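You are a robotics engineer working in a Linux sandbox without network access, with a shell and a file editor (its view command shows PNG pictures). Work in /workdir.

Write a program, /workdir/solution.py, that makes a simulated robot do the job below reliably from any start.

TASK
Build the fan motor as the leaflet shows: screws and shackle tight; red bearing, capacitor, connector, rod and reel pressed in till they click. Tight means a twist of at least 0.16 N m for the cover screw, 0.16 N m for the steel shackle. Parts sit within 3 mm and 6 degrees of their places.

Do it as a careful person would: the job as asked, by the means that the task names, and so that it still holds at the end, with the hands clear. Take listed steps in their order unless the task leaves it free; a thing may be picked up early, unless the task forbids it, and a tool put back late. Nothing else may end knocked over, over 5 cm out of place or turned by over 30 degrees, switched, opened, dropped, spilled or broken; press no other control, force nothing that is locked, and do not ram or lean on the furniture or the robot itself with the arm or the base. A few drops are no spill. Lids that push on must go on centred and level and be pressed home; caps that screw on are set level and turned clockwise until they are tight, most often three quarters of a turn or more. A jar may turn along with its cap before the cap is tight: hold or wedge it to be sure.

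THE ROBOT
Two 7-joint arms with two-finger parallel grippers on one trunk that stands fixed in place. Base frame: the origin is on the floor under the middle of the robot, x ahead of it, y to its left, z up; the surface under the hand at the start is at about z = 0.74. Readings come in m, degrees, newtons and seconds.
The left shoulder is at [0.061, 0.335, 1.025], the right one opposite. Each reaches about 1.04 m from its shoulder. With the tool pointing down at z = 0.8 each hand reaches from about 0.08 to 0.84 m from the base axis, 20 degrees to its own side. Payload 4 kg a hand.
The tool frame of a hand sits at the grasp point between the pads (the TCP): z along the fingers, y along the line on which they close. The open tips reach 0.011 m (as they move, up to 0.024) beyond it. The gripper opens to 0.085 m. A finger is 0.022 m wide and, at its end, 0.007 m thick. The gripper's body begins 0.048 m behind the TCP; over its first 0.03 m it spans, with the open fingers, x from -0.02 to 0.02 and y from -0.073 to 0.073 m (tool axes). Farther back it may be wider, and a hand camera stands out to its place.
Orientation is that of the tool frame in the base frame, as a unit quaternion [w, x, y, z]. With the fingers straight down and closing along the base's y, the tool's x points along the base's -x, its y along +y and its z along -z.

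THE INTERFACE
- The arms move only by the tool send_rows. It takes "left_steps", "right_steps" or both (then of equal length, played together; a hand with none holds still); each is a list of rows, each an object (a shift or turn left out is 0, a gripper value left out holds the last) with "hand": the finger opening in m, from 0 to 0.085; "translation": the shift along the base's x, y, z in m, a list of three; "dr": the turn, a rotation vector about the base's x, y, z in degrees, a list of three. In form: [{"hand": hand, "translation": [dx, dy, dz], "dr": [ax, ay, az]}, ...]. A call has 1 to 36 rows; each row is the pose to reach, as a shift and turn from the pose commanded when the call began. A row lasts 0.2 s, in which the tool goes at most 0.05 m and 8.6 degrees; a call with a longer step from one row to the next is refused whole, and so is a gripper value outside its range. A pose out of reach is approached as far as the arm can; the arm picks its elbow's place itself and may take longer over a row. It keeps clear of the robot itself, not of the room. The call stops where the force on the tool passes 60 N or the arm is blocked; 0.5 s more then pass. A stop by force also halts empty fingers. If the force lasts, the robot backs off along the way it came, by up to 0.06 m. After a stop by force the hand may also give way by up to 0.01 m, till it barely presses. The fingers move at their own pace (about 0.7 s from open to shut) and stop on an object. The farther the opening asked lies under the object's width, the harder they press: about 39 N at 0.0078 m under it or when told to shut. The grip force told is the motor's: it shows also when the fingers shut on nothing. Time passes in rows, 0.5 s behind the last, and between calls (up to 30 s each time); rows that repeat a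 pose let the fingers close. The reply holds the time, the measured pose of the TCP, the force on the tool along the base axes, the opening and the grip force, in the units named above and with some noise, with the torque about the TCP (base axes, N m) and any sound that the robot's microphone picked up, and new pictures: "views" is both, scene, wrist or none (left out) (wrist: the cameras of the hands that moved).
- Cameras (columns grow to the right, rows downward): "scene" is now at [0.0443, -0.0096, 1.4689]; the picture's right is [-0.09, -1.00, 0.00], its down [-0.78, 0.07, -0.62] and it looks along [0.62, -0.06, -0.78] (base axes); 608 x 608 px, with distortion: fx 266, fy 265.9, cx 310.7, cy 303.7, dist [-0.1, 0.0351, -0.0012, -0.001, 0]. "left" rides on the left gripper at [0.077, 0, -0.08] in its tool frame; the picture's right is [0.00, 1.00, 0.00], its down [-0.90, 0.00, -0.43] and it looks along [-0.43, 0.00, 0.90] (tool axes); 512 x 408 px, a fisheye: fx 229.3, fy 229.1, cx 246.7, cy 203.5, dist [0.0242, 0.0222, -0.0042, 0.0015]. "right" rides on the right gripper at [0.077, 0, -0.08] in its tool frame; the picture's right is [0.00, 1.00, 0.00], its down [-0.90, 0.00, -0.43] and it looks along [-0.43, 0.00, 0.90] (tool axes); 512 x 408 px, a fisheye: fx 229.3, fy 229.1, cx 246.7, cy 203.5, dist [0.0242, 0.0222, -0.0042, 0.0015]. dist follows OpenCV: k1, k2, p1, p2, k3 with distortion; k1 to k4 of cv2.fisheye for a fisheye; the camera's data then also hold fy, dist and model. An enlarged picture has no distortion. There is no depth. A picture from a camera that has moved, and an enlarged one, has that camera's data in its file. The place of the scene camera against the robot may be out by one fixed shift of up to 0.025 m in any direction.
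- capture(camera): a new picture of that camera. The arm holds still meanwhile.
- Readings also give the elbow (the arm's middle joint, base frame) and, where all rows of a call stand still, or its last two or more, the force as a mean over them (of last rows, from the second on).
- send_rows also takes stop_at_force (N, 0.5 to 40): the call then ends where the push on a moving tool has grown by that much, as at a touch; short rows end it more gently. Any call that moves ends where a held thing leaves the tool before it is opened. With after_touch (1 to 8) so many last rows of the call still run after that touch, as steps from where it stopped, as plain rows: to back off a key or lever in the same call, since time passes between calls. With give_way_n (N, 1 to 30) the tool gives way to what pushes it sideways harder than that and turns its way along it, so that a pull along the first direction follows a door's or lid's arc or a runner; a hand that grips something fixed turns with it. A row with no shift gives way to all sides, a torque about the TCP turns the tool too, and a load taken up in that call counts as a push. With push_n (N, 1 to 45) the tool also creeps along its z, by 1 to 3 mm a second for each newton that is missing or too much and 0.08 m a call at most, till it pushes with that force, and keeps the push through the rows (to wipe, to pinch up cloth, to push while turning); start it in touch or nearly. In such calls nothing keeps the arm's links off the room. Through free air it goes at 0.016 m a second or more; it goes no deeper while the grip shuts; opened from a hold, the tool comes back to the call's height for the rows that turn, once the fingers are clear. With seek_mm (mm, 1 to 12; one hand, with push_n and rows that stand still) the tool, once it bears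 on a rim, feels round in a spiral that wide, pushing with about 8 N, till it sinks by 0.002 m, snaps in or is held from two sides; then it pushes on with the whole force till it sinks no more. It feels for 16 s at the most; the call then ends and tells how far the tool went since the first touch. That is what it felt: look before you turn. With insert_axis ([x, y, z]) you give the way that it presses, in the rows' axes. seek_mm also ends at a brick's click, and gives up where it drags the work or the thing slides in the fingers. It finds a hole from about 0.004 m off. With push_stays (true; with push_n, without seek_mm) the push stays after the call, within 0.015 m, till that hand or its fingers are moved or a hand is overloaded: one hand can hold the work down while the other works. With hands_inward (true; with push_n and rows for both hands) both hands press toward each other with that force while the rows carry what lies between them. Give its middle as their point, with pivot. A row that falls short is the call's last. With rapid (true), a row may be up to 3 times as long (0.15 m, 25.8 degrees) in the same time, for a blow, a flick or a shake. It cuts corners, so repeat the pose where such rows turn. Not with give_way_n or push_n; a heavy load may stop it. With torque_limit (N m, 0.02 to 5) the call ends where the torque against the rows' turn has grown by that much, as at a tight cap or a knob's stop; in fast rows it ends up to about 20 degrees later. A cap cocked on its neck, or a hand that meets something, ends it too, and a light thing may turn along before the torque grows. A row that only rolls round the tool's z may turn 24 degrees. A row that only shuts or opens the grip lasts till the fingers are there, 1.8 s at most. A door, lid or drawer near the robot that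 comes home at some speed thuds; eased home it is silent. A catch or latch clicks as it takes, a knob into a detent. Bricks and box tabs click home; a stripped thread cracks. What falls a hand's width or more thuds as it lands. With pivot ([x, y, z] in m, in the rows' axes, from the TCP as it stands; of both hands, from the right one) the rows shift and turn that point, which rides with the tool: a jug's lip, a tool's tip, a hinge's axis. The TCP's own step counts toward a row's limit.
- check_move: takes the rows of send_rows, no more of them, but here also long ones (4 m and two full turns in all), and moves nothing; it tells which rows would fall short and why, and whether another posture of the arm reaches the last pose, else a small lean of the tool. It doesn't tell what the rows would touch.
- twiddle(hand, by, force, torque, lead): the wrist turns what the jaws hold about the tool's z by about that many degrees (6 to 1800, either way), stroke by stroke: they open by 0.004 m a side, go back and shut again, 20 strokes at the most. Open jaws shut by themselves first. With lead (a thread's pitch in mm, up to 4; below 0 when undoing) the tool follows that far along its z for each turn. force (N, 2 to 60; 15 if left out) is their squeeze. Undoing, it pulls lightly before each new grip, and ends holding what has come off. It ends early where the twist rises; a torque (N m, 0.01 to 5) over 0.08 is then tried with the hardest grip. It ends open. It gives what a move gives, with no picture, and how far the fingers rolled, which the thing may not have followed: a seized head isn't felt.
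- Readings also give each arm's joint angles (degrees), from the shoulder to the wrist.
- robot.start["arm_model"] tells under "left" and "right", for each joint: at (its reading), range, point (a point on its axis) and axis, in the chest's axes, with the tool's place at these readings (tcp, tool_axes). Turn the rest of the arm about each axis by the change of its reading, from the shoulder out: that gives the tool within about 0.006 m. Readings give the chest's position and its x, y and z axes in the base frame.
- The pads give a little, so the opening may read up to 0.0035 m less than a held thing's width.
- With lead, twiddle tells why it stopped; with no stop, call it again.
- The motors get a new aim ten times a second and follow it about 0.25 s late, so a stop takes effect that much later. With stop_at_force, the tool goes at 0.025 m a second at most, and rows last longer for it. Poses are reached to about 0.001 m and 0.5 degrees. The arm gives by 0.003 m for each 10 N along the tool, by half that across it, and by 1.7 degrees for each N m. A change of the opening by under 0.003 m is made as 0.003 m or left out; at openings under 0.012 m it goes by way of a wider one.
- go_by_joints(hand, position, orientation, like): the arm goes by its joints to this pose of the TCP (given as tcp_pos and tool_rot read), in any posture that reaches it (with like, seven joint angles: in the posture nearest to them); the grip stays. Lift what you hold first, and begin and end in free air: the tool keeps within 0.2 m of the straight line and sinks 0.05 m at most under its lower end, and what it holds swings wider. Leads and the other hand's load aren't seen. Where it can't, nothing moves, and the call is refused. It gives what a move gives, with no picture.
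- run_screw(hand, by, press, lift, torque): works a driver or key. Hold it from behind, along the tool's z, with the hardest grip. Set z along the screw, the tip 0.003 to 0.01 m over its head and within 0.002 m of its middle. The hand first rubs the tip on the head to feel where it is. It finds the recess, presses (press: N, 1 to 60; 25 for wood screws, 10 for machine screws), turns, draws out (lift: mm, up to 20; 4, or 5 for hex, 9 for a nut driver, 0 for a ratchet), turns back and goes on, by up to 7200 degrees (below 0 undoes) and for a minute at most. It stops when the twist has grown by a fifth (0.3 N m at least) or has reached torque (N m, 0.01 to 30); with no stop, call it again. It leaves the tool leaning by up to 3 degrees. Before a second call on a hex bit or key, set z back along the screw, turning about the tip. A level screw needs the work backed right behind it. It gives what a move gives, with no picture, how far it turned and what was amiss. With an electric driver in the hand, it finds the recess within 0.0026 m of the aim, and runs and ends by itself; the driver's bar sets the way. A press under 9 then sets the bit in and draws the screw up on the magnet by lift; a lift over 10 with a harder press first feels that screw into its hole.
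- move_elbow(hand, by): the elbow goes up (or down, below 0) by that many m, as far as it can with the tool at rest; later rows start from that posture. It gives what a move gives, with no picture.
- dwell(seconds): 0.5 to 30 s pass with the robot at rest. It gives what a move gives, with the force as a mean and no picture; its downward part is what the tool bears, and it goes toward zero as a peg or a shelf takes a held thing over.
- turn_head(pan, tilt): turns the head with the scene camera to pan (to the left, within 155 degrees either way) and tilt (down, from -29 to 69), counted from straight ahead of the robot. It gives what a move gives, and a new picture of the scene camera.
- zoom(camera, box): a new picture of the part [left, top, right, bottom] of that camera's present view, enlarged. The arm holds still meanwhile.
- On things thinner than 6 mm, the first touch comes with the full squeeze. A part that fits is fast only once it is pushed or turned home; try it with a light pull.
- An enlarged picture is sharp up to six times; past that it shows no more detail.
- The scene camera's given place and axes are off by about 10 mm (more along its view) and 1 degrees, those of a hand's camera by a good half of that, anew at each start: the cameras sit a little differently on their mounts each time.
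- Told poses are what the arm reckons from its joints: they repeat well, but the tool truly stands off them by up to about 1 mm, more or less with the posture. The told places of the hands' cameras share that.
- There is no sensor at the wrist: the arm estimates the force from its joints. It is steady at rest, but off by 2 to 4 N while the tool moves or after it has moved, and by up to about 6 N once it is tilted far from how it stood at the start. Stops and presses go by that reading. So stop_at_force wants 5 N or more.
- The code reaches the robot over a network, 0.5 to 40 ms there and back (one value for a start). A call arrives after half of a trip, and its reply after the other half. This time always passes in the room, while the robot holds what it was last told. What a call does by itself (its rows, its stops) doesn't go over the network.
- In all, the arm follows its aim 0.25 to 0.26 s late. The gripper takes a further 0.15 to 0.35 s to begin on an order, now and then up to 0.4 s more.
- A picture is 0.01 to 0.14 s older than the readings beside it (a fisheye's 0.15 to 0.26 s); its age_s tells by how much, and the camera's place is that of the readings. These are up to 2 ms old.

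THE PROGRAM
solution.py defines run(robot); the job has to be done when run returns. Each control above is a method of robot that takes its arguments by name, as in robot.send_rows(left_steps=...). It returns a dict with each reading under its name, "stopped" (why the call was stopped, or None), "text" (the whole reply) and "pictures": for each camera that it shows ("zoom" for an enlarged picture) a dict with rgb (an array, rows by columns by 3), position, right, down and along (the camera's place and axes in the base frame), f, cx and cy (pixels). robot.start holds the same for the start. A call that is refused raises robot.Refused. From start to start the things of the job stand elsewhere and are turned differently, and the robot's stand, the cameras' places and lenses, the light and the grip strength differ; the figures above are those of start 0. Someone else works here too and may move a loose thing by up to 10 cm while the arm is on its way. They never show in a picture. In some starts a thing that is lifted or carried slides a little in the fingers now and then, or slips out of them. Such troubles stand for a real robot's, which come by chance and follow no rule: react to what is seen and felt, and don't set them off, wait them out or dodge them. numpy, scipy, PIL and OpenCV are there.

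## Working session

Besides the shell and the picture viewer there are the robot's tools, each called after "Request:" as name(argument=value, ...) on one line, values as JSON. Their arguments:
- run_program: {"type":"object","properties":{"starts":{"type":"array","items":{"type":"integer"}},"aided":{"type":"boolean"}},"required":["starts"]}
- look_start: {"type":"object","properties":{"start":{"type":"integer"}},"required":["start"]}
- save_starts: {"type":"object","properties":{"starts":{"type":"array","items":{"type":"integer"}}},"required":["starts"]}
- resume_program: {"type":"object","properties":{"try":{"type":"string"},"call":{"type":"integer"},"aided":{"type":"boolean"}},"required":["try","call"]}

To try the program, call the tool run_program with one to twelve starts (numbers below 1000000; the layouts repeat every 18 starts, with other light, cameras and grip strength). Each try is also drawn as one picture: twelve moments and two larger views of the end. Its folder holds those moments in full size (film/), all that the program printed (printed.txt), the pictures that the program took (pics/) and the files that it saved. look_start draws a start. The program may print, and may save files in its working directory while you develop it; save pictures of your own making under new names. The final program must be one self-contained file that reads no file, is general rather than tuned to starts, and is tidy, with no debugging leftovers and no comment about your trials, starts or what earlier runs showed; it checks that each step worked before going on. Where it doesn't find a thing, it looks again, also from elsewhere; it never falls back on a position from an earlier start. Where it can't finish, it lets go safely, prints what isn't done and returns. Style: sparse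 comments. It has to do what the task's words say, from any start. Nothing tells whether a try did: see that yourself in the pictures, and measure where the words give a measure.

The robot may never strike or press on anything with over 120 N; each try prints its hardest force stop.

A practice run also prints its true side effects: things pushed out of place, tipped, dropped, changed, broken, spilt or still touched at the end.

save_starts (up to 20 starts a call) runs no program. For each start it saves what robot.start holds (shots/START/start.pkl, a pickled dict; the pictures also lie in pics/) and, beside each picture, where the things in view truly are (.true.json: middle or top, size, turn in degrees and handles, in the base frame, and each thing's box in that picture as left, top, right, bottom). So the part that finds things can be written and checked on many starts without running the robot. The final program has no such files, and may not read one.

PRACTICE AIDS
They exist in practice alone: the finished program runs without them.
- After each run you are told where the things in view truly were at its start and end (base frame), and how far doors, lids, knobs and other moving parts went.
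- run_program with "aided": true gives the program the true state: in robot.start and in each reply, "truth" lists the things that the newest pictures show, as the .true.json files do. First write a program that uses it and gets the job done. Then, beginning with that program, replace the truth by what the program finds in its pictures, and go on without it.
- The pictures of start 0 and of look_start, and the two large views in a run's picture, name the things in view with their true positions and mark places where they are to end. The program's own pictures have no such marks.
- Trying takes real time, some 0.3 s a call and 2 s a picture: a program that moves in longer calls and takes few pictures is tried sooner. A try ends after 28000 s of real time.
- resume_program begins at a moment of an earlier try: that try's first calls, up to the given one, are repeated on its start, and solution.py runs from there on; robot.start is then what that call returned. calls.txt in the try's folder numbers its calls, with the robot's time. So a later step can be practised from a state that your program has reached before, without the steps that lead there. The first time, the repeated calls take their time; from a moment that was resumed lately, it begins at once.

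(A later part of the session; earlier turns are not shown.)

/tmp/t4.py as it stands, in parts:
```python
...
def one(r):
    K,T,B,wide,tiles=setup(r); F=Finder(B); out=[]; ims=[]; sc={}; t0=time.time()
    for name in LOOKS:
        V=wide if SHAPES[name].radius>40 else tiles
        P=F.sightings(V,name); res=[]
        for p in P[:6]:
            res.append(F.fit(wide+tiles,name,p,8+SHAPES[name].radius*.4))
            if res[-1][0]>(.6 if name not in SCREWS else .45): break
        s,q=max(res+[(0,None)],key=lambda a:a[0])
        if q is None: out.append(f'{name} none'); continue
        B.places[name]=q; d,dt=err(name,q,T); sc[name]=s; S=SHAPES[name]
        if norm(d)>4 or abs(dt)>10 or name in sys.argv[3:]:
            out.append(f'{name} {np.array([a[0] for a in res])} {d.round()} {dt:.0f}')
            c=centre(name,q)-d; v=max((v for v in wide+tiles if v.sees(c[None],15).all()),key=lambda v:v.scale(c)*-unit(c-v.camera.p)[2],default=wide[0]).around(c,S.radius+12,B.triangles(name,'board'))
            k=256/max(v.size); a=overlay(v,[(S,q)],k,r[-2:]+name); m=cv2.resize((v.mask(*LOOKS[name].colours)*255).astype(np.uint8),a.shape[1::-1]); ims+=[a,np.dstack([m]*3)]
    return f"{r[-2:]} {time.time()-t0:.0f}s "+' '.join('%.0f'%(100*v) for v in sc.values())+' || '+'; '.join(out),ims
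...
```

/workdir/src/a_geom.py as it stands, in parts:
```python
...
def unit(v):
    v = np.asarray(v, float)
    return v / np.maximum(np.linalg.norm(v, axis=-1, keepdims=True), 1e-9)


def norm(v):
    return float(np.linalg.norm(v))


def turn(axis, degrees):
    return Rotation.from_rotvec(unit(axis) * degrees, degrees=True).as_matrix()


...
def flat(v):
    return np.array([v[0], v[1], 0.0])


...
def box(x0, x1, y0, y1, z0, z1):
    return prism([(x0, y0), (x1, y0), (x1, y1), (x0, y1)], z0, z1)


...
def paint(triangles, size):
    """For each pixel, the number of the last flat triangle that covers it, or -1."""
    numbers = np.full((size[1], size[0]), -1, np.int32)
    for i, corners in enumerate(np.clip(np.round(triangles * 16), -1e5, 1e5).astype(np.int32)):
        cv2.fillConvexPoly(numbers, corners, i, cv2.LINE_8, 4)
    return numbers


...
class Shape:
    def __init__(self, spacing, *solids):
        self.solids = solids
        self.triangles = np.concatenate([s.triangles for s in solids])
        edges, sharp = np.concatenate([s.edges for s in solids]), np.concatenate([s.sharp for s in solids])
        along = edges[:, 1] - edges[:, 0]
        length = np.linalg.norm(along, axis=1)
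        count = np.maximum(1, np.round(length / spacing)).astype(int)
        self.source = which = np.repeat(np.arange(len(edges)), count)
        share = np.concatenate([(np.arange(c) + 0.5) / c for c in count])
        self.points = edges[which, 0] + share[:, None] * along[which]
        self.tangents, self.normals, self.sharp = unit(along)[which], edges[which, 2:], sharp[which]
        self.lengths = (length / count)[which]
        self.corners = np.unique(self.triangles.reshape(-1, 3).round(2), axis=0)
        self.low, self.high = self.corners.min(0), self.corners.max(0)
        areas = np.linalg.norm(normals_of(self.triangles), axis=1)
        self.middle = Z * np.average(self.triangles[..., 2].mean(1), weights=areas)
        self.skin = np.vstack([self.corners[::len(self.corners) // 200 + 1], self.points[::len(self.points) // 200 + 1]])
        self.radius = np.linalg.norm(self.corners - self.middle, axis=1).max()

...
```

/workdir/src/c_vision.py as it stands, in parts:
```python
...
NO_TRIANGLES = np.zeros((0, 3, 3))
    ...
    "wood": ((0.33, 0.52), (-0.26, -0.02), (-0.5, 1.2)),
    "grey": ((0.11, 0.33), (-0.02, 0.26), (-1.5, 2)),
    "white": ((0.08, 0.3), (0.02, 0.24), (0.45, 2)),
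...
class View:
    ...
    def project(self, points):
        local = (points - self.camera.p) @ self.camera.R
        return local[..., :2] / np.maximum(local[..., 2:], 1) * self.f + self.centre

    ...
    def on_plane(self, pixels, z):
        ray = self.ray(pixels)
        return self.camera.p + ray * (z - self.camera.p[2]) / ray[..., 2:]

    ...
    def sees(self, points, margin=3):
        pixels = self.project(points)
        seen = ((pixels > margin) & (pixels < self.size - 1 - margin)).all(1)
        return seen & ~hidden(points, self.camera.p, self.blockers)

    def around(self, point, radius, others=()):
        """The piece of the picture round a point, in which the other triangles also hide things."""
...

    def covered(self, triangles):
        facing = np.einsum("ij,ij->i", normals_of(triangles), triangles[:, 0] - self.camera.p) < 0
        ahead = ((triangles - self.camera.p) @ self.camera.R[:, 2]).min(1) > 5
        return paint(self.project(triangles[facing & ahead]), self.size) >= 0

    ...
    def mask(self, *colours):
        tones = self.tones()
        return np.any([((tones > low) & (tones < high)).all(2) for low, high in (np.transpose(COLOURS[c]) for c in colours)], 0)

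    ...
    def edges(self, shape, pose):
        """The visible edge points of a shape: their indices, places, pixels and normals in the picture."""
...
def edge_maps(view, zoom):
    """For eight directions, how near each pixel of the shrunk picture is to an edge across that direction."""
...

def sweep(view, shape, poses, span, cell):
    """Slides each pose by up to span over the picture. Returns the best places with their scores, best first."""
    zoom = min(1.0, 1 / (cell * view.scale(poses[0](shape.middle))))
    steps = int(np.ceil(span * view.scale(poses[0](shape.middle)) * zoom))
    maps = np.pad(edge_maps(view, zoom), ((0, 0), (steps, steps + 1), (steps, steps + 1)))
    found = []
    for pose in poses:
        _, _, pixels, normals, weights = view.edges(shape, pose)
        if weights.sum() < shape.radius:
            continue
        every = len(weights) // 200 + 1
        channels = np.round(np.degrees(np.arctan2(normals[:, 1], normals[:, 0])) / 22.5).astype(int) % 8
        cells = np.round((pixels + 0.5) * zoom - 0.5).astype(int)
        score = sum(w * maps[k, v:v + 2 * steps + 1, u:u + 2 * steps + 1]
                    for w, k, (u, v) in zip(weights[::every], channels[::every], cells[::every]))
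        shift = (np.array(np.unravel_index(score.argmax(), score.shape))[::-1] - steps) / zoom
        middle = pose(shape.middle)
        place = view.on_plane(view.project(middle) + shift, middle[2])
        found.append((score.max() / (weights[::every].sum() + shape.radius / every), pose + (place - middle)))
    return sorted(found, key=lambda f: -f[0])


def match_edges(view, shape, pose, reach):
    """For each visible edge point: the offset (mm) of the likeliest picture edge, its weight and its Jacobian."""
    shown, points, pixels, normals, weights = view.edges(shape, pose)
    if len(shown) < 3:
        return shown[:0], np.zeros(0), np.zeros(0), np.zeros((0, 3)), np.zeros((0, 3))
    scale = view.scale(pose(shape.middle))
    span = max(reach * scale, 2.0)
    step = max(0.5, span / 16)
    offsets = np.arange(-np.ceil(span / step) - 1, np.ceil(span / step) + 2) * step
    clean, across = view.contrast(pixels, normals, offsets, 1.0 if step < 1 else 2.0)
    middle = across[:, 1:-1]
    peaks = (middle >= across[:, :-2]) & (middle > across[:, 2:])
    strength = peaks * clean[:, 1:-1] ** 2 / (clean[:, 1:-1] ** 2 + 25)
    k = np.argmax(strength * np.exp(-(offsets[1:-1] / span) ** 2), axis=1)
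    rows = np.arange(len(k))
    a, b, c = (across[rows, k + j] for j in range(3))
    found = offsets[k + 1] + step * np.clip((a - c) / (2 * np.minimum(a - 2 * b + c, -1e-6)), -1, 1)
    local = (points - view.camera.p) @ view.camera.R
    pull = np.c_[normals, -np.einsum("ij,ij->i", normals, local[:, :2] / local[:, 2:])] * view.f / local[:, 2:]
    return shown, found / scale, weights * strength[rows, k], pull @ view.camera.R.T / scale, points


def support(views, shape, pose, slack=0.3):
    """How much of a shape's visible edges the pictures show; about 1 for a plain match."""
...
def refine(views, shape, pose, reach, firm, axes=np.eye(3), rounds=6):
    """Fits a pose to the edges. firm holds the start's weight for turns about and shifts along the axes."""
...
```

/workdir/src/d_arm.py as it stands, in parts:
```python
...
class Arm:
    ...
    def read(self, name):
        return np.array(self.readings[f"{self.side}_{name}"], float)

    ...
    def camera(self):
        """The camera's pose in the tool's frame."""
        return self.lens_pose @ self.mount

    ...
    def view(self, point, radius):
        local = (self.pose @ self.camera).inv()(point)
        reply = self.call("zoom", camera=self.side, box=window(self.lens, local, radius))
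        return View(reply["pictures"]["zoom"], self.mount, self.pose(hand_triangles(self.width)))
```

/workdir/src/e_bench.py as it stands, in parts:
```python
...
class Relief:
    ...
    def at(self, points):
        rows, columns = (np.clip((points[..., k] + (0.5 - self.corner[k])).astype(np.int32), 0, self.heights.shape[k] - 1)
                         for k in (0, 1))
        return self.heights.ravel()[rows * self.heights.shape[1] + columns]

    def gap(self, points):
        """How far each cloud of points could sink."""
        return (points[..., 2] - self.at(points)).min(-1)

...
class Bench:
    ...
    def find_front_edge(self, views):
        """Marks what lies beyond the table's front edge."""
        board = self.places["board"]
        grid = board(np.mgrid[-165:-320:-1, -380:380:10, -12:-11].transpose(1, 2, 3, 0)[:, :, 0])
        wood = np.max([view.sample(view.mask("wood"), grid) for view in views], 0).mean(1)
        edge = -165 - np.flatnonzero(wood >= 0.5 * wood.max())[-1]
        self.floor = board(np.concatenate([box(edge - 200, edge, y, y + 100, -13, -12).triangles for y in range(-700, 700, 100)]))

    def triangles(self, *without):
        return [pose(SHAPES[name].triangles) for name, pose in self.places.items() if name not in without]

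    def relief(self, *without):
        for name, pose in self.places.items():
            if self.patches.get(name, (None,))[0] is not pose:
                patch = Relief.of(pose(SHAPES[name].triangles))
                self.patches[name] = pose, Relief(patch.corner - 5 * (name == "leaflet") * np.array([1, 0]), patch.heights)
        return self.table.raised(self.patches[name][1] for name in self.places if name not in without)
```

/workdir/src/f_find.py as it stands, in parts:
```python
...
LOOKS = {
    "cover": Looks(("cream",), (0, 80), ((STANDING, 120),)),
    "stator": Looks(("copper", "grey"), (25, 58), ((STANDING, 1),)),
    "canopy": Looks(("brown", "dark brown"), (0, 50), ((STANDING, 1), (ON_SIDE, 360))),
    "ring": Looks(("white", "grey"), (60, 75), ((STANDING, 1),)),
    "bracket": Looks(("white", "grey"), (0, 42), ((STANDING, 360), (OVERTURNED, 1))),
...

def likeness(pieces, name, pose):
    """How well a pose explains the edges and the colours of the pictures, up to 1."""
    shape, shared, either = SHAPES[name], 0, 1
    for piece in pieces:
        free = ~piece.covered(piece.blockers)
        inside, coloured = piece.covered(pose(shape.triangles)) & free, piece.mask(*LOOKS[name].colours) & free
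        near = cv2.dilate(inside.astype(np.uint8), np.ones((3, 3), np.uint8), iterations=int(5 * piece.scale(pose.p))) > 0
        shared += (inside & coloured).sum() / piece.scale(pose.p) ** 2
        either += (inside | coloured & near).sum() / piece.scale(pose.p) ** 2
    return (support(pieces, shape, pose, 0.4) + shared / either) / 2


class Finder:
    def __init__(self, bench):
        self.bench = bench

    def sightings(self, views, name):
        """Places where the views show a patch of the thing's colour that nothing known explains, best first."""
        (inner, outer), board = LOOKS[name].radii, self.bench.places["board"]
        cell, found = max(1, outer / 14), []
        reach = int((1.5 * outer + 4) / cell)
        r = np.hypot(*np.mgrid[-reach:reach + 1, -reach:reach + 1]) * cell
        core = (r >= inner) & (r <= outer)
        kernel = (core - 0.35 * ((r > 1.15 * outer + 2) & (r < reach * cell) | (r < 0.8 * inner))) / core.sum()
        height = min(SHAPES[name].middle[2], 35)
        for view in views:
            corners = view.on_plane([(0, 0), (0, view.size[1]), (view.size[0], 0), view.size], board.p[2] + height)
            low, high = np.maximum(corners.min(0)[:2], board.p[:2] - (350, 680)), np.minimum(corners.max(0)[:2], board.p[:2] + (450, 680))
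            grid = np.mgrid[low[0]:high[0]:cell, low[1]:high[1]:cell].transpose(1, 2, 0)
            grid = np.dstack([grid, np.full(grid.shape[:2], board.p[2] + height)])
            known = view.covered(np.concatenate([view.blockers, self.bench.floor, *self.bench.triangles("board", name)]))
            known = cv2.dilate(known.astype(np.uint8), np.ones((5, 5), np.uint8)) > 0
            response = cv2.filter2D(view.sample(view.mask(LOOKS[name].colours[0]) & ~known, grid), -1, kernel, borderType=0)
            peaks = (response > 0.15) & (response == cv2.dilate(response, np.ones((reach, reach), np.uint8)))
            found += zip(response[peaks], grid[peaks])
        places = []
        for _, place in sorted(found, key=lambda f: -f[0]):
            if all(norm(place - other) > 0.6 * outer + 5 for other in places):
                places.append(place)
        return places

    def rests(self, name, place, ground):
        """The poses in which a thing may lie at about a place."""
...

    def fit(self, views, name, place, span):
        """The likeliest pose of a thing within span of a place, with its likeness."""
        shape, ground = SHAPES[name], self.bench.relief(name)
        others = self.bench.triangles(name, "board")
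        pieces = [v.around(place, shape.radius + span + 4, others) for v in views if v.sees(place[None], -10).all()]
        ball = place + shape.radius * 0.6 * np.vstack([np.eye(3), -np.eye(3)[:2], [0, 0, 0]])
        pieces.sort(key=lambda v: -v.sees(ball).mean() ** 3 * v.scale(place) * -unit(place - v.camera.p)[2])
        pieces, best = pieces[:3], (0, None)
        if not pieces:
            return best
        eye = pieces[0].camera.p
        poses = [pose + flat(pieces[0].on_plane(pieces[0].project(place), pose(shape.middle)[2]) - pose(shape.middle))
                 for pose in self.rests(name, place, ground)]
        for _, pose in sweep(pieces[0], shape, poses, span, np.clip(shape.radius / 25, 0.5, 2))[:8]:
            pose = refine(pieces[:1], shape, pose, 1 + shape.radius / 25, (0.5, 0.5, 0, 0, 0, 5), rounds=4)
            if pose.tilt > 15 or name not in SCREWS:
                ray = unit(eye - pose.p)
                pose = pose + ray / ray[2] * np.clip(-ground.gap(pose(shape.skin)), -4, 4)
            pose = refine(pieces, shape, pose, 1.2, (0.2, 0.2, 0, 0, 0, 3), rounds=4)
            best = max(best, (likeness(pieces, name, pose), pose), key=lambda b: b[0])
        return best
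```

View /tmp/m.png

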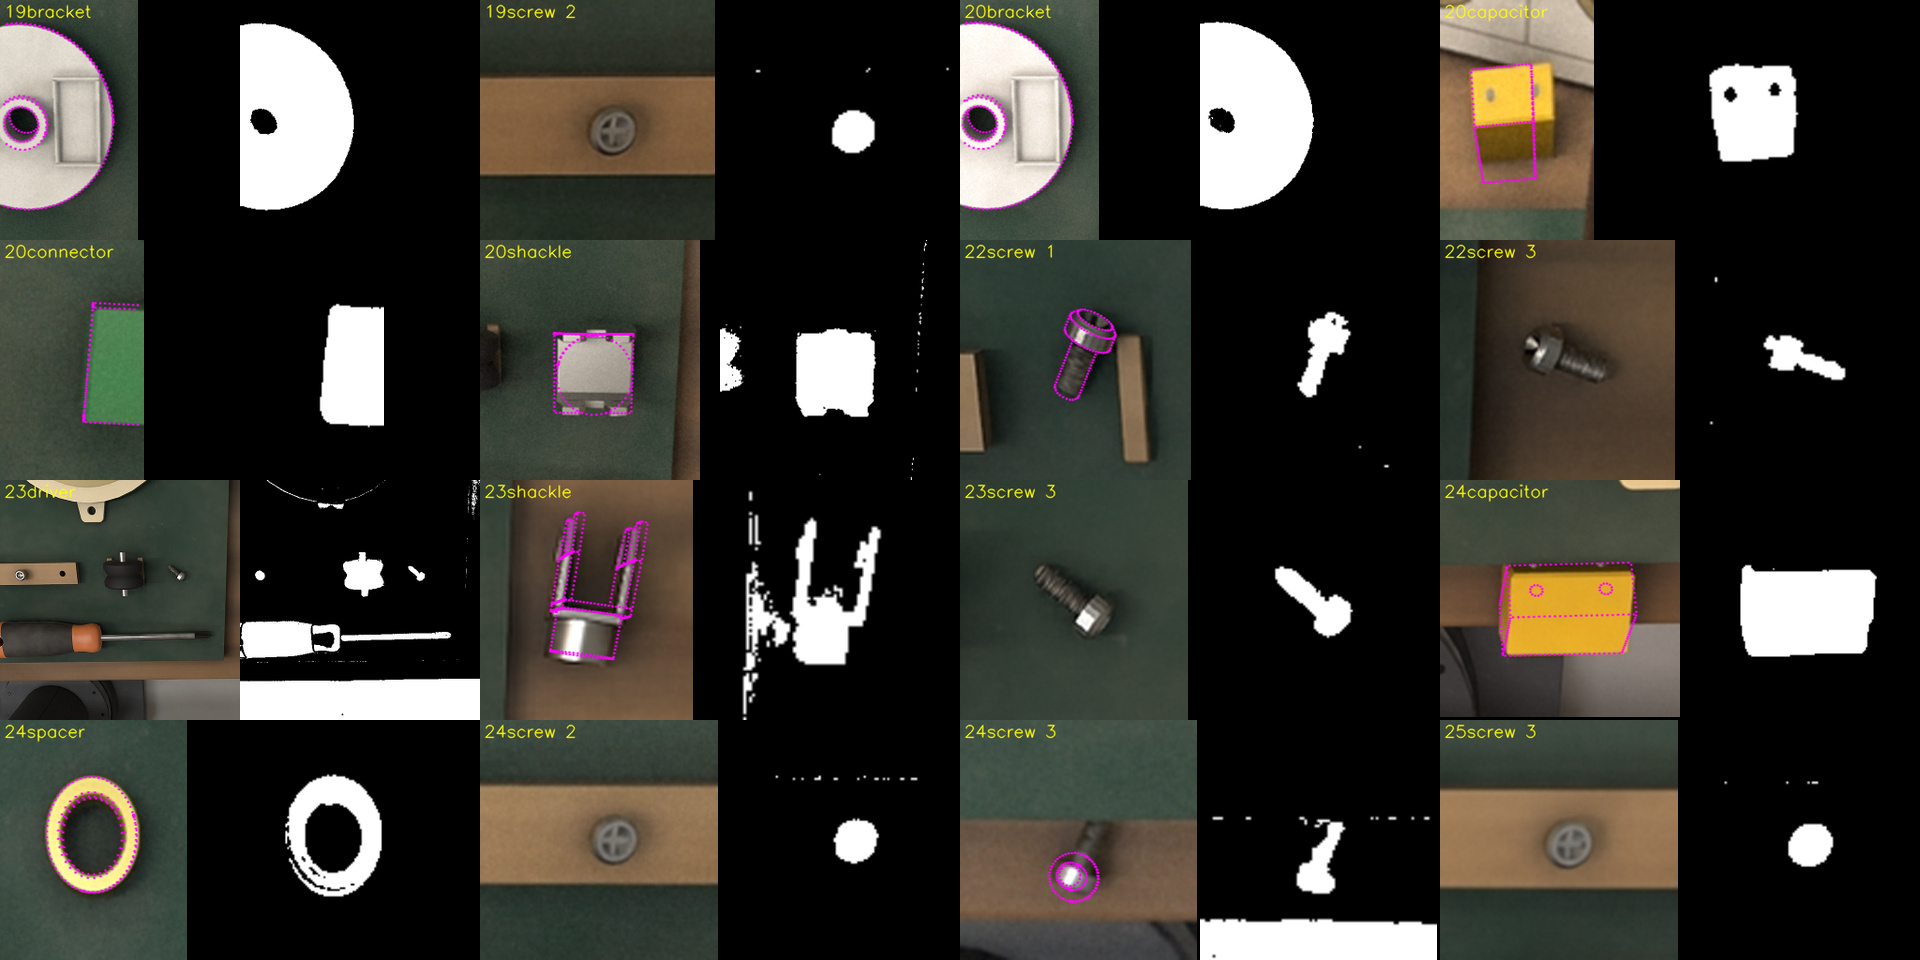

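```bash
cd /workdir; python - <<'E'
s=open('src/c_vision.py').read()
i=s.index('def sweep'); j=s.index('def match_edges')
s=s[:i]+'''def sweep(view, shape, poses, span, cell, colours=()):
    """Slides each pose by up to span over the picture. Returns the best places with their scores, best first."""
    scale = view.scale(poses[0](shape.middle))
    zoom = min(1.0, 1 / (cell * scale))
    steps = int(np.ceil(span * scale * zoom))
    maps = np.pad(edge_maps(view, zoom), ((0, 0), (steps, steps + 1), (steps, steps + 1)))
    if colours:
        votes = (2 * view.mask(*colours).astype(np.float32) - 1) * ~view.covered(view.blockers)
        votes = np.pad(cv2.resize(votes, None, fx=zoom, fy=zoom, interpolation=cv2.INTER_AREA), steps)
        votes /= shape.area * (scale * zoom) ** 2 / 2
    found = []
    for pose in poses:
        _, _, pixels, normals, weights = view.edges(shape, pose)
        if weights.sum() < shape.radius:
            continue
        every = len(weights) // 200 + 1
        channels = np.round(np.degrees(np.arctan2(normals[:, 1], normals[:, 0])) / 22.5).astype(int) % 8
        cells = np.round((pixels + 0.5) * zoom - 0.5).astype(int)
        score = sum(w * maps[k, v:v + 2 * steps + 1, u:u + 2 * steps + 1]
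                    for w, k, (u, v) in zip(weights[::every], channels[::every], cells[::every]))
        score = score / (0.5 * weights[::every].sum() + 5 * shape.radius / every)
        if colours:
            score += cv2.matchTemplate(votes, view.covered(pose(shape.triangles), zoom).astype(np.float32), cv2.TM_CCORR)
        shift = (np.array(np.unravel_index(score.argmax(), score.shape))[::-1] - steps) / zoom
        middle = pose(shape.middle)
        found.append((score.max(), pose + (view.on_plane(view.project(middle) + shift, middle[2]) - middle)))
    return sorted(found, key=lambda f: -f[0])


'''+s[j:]
s=s.replace('''    def covered(self, triangles):''','''    def covered(self, triangles, zoom=1):''').replace("return paint(self.project(triangles[facing & ahead]), self.size) >= 0","return paint((self.project(triangles[facing & ahead]) + 0.5) * zoom - 0.5, np.rint(self.size * zoom).astype(int)) >= 0")
s=s.replace('''"grey": ((0.11, 0.33), (-0.02, 0.26), (-1.5, 2)),''','''"grey": ((0.09, 0.32), (-0.02, 0.26), (-1.5, 2)),''')
open('src/c_vision.py','w').write(s)
s=open('src/a_geom.py').read()
s=s.replace('''        self.middle = Z * np.average(self.triangles[..., 2].mean(1), weights=areas)
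''','''        self.area, self.middle = areas.sum() / 2, Z * np.average(self.triangles[..., 2].mean(1), weights=areas)
''')
open('src/a_geom.py','w').write(s)
s=open('src/e_bench.py').read()
s=s.replace("box(edge - 200, edge,","box(edge - 300, edge,")
s=s.replace('''        return [pose(SHAPES[name].triangles) for name, pose in self.places.items() if name not in without]''','''        """All that may hide a thing. The board is taken a little low, so that it hides nothing that lies on it."""
        return [(pose - 1.5 * Z * (name == "board"))(SHAPES[name].triangles)
                for name, pose in self.places.items() if name not in without]''')
open('src/e_bench.py','w').write(s)
s=open('src/f_find.py').read()
i=s.index('def likeness'); j=s.index('class Finder')
s=s[:i]+'''def likeness(piece, name, pose):
    """How well a pose explains the edges and the colours of a picture; about 1 for a plain match."""
    free = ~piece.covered(piece.blockers)
    inside, coloured = piece.covered(pose(SHAPES[name].triangles)) & free, piece.mask(*LOOKS[name].colours) & free
    near = cv2.distanceTransform((~inside).astype(np.uint8), cv2.DIST_L2, 3) < 7 * piece.scale(pose.p)
    overlap = (inside & coloured).sum() / ((inside | coloured & near).sum() + 1)
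    return (support([piece], SHAPES[name], pose, 0.4) + overlap) / 2


'''+s[j:]
s=s.replace('''            known = view.covered(np.concatenate([view.blockers, self.bench.floor, *self.bench.triangles("board", name)]))
''','''            floor = self.bench.floor if "grey" in LOOKS[name].colours and "bearing" not in name else NO_TRIANGLES
            known = view.covered(np.concatenate([view.blockers, floor, *self.bench.triangles("board", name)]))
''')
i=s.index('    def fit(')
s=s[:i]+'''    def pieces(self, views, name, place, span):
        """The best piece of picture from each of the two best standpoints."""
        radius, others, pieces = SHAPES[name].radius, self.bench.triangles(name), []
        probes = place + 0.75 * radius * np.array([turn(Z, a) @ X * r for a in range(0, 360, 45) for r in (0.4, 1)])
        near = [view.around(place, radius + span + 4, others) for view in views if view.sees(probes).any()]
        for piece in sorted(near, key=lambda v: v.sees(probes).mean() ** 4 * v.scale(place) * unit(place - v.camera.p)[2] ** 3):
            if all(norm(piece.camera.p - p.camera.p) > 50 for p in pieces) and (not pieces or piece.sees(probes).mean() > 0.7):
                pieces.append(piece)
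        return pieces[:2]

    def fit(self, pieces, name, place, span):
        """The likeliest pose of a thing within span of a place in the first piece, with its likeness in all."""
        shape, ground, first, best = SHAPES[name], self.bench.relief(name), pieces[0], (0, None)
        poses = [pose + flat(first.on_plane(first.project(place), pose(shape.middle)[2]) - pose(shape.middle))
                 for pose in self.rests(name, place, ground)]
        for _, pose in sweep(first, shape, poses, span, np.clip(shape.radius / 25, 0.4, 2), LOOKS[name].colours)[:8]:
            in_hole = name in SCREWS and pose.tilt < 15
            for reach in (1 + shape.radius / 25, 1):
                under = ground.at(pose(shape.skin))
                firm = 1e3 if in_hole or np.ptp(under) < 1 else 0.05
                pose = refine([first], shape, pose, reach, (firm, firm, 0, 0, 0, 50), rounds=4)
                ray = first.camera.p - pose(shape.middle)
                pose += ray / ray[2] * (0 if in_hole else np.clip(-ground.gap(pose(shape.skin)), -3, 3))
            fits = [pose] + [refine([piece], shape, pose, 2.5, (1e3, 1e3, 1e3, 0, 0, 1e3), rounds=4) for piece in pieces[1:]]
            scores = [likeness(piece, name, fit) for piece, fit in zip(pieces, fits)]
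            best = max(best, (np.average(scores, weights=(2, 1)[:len(scores)]), pose), key=lambda b: b[0])
        return best
'''
open('src/f_find.py','w').write(s)
s=open('/tmp/t4.py').read()
s=s.replace("res.append(F.fit(wide+tiles,name,p,8+SHAPES[name].radius*.4))","sp=6+SHAPES[name].radius*.3; pc=F.pieces(wide+tiles,name,p,sp); res.append(F.fit(pc,name,p,sp) if pc else (0,None))").replace("B.triangles(name,'board')","B.triangles(name)").replace("(.6 if name not in SCREWS else .45)",".6")
open('/tmp/t4.py','w').write(s)
E
export OMP_NUM_THREADS=1 OPENBLAS_NUM_THREADS=1; python /tmp/t4.py 0 13
```

```text
19 24s 62 58 49 82 77 61 33 79 65 70 107 78 83 33 47 39 29 || bracket [0.77] [ 1. -0.  4.] 177; shackle [0.33 0.33 0.22 0.17 0.16 0.17] [-59. 134. -10.] 90; screw 3 [0.17 0.29 0.22 0.21 0.23 0.22] [-46.  16.  23.] 107
20 24s 56 57 87 70 79 42 36 47 62 87 88 75 63 32 39 38 23 || ring [0.7] [1. 1. 5.] 5; bracket [0.79] [1. 0. 4.] 177; capacitor [0.47] [-8.  2.  7.] 11; connector [0.62] [ 1. -0.  8.] -9; shackle [0.24 0.32 0.2  0.1  0.11 0.13] [-59. 133.  -9.] 90; screw 3 [0.14 0.22 0.2  0.23 0.19 0.14] [-114.   15.    1.] 3
22 24s 60 67 98 83 84 66 36 87 76 109 107 95 68 35 28 24 25 || shackle [0.3  0.35 0.22 0.11 0.17 0.13] [-58. 133. -10.] 90; screw 1 [0.17 0.28 0.24 0.22 0.23 0.24] [ 48. -50.  34.] -23; screw 2 [0.17 0.08 0.24 0.22 0.23 0.24] [15. 45. 13.] 2; screw 3 [0.17 0.25 0.08 0.23 0.23 0.24] [21. 59. 16.] 33
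23 21s 66 77 88 86 87 65 35 92 69 68 99 74 70 50 48 26 || driver [0.35 0.19 0.35] [-49. -28.  -9.] -3; spacer none
24 23s 60 72 77 85 87 43 36 65 53 94 91 74 67 81 25 21 21 || rod [0.42 0.42 0.43 0.43] [15. -2.  0.] 0; capacitor [0.65] [-0.  0.  8.] -42; screw 1 [0.17 0.18 0.13 0.09 0.25 0.12] [ -60. -114.   -4.] 80; screw 2 [0.17 0.18 0.21 0.13 0.09 0.12] [ -53. -100.   -3.] 70; screw 3 [0.17 0.18 0.13 0.21 0.09 0.12] [-59. -83.  -2.] 105
25 28s 64 83 71 86 85 47 38 66 58 104 97 76 70 36 27 23 25 || driver [0.31 0.18 0.38] [-57. 105.  -8.] -3; connector [0.58] [ 8. -1. 14.] 3; shackle [0.29 0.36 0.3  0.13 0.16 0.2 ] [-58. 134. -10.] 90; screw 1 [0.27 0.16 0.21 0.22 0.23 0.23] [-45.  17.  21.] 121; screw 2 [0.16 0.21 0.22 0.23 0.23 0.22] [79.  8. 13.] 2; screw 3 [0.16 0.21 0.25 0.22 0.23 0.23] [87. 22. 16.] 30
26 25s 65 65 55 94 80 61 41 77 70 107 73 58 55 26 26 24 || driver [0.36 0.41 0.39] [ 55. -26.   4.] -5; red bearing none; reel [0.19 0.28 0.58] [ 3. -6. 27.] 12; shackle [0.35 0.21 0.38 0.55 0.2  0.13] [-2.  4. 38.] -33; screw 1 [0.21 0.24 0.15 0.11 0.26 0.22] [ -59. -115.   -4.] 80; screw 2 [0.21 0.24 0.15 0.11 0.19 0.26] [ -57. -110.    2.] 94; screw 3 [0.21 0.24 0.15 0.11 0.24 0.16] [-58. -92.  -0.] 128
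27 25s 56 70 88 80 81 42 45 71 65 58 92 73 66 32 23 22 23 || stator [0.7] [-0.  4. -4.] 0; canopy [0.88] [-1.  4. -1.] -0; bracket [0.81] [-0.  1.  2.] 177; shackle [0.32 0.2  0.21 0.13 0.13] [-144.  178.    3.] 26; screw 1 [0.13 0.16 0.17 0.23 0.22 0.18] [-52.  12.   1.] 80; screw 2 [0.13 0.16 0.17 0.09 0.22 0.18] [-62. -77.  -5.] 80; screw 3 [0.13 0.16 0.17 0.09 0.23 0.18] [-60. -91.   1.] 80
29 30s 56 81 88 85 67 48 37 80 63 96 85 56 66 34 39 22 26 || stator [0.81] [-1.  5. -2.] 0; canopy [0.88] [-2.  6.  1.] -0; bracket [0.67] [-0.  2.  7.] 3; driver [0.29 0.37 0.2 ] [-53. -28.  -8.] -3; red bearing [0.96] [-0.  6.  1.] 0; spacer [0.56] [ 6.  4. 12.] 3; shackle [0.27 0.34 0.26 0.13 0.1  0.14] [-55. 151.   0.] 180; screw 2 [0.19 0.2  0.22 0.22 0.11 0.05] [ -13. -102.   -4.] 80; screw 3 [0.25 0.19 0.2  0.23 0.26 0.11] [  0. -98.   0.] 122
30 26s 65 60 100 52 85 67 36 75 66 92 96 78 69 38 64 25 28 || shackle [0.33 0.38 0.22 0.13 0.18 0.2 ] [-55. 149.   0.] 0; screw 2 [0.25 0.23 0.14 0.11 0.07 0.22] [-56.  36.   8.] -100; screw 3 [0.28 0.22 0.14 0.11 0.07 0.22] [-50.  51.  10.] -92
31 27s 59 65 97 84 70 49 37 84 71 107 92 87 72 93 44 26 25 || bracket [0.7] [ 0. -0.  6.] 4; capacitor [0.84] [ 3. -0.  7.] -0; screw 2 [0.24 0.25 0.15 0.11 0.26 0.16] [ -58. -114.   -4.] 80
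32 24s 65 74 81 78 87 43 38 95 87 110 82 114 55 34 67 34 25 || driver [0.34 0.38 0.33] [ 59. -17.   2.] -4; reel [0.19 0.26 0.55] [ 4. -3. 30.] 4; shackle [0.34 0.22 0.16 0.13 0.18] [-56. 149.   1.] -0; screw 2 [0.16 0.25 0.34 0.21 0.18 0.23] [-52.  13.   2.] 79
35 26s 59 71 101 72 85 48 36 72 59 94 94 86 67 38 24 23 15 || ring [0.72] [-1. -2.  5.] 4; driver [0.36 0.18 0.35] [-51. -28.  -8.] -3; screw 3 [0.09 0.09 0.12 0.15 0.13 0.14] [-54. -31.  -5.] 80
```

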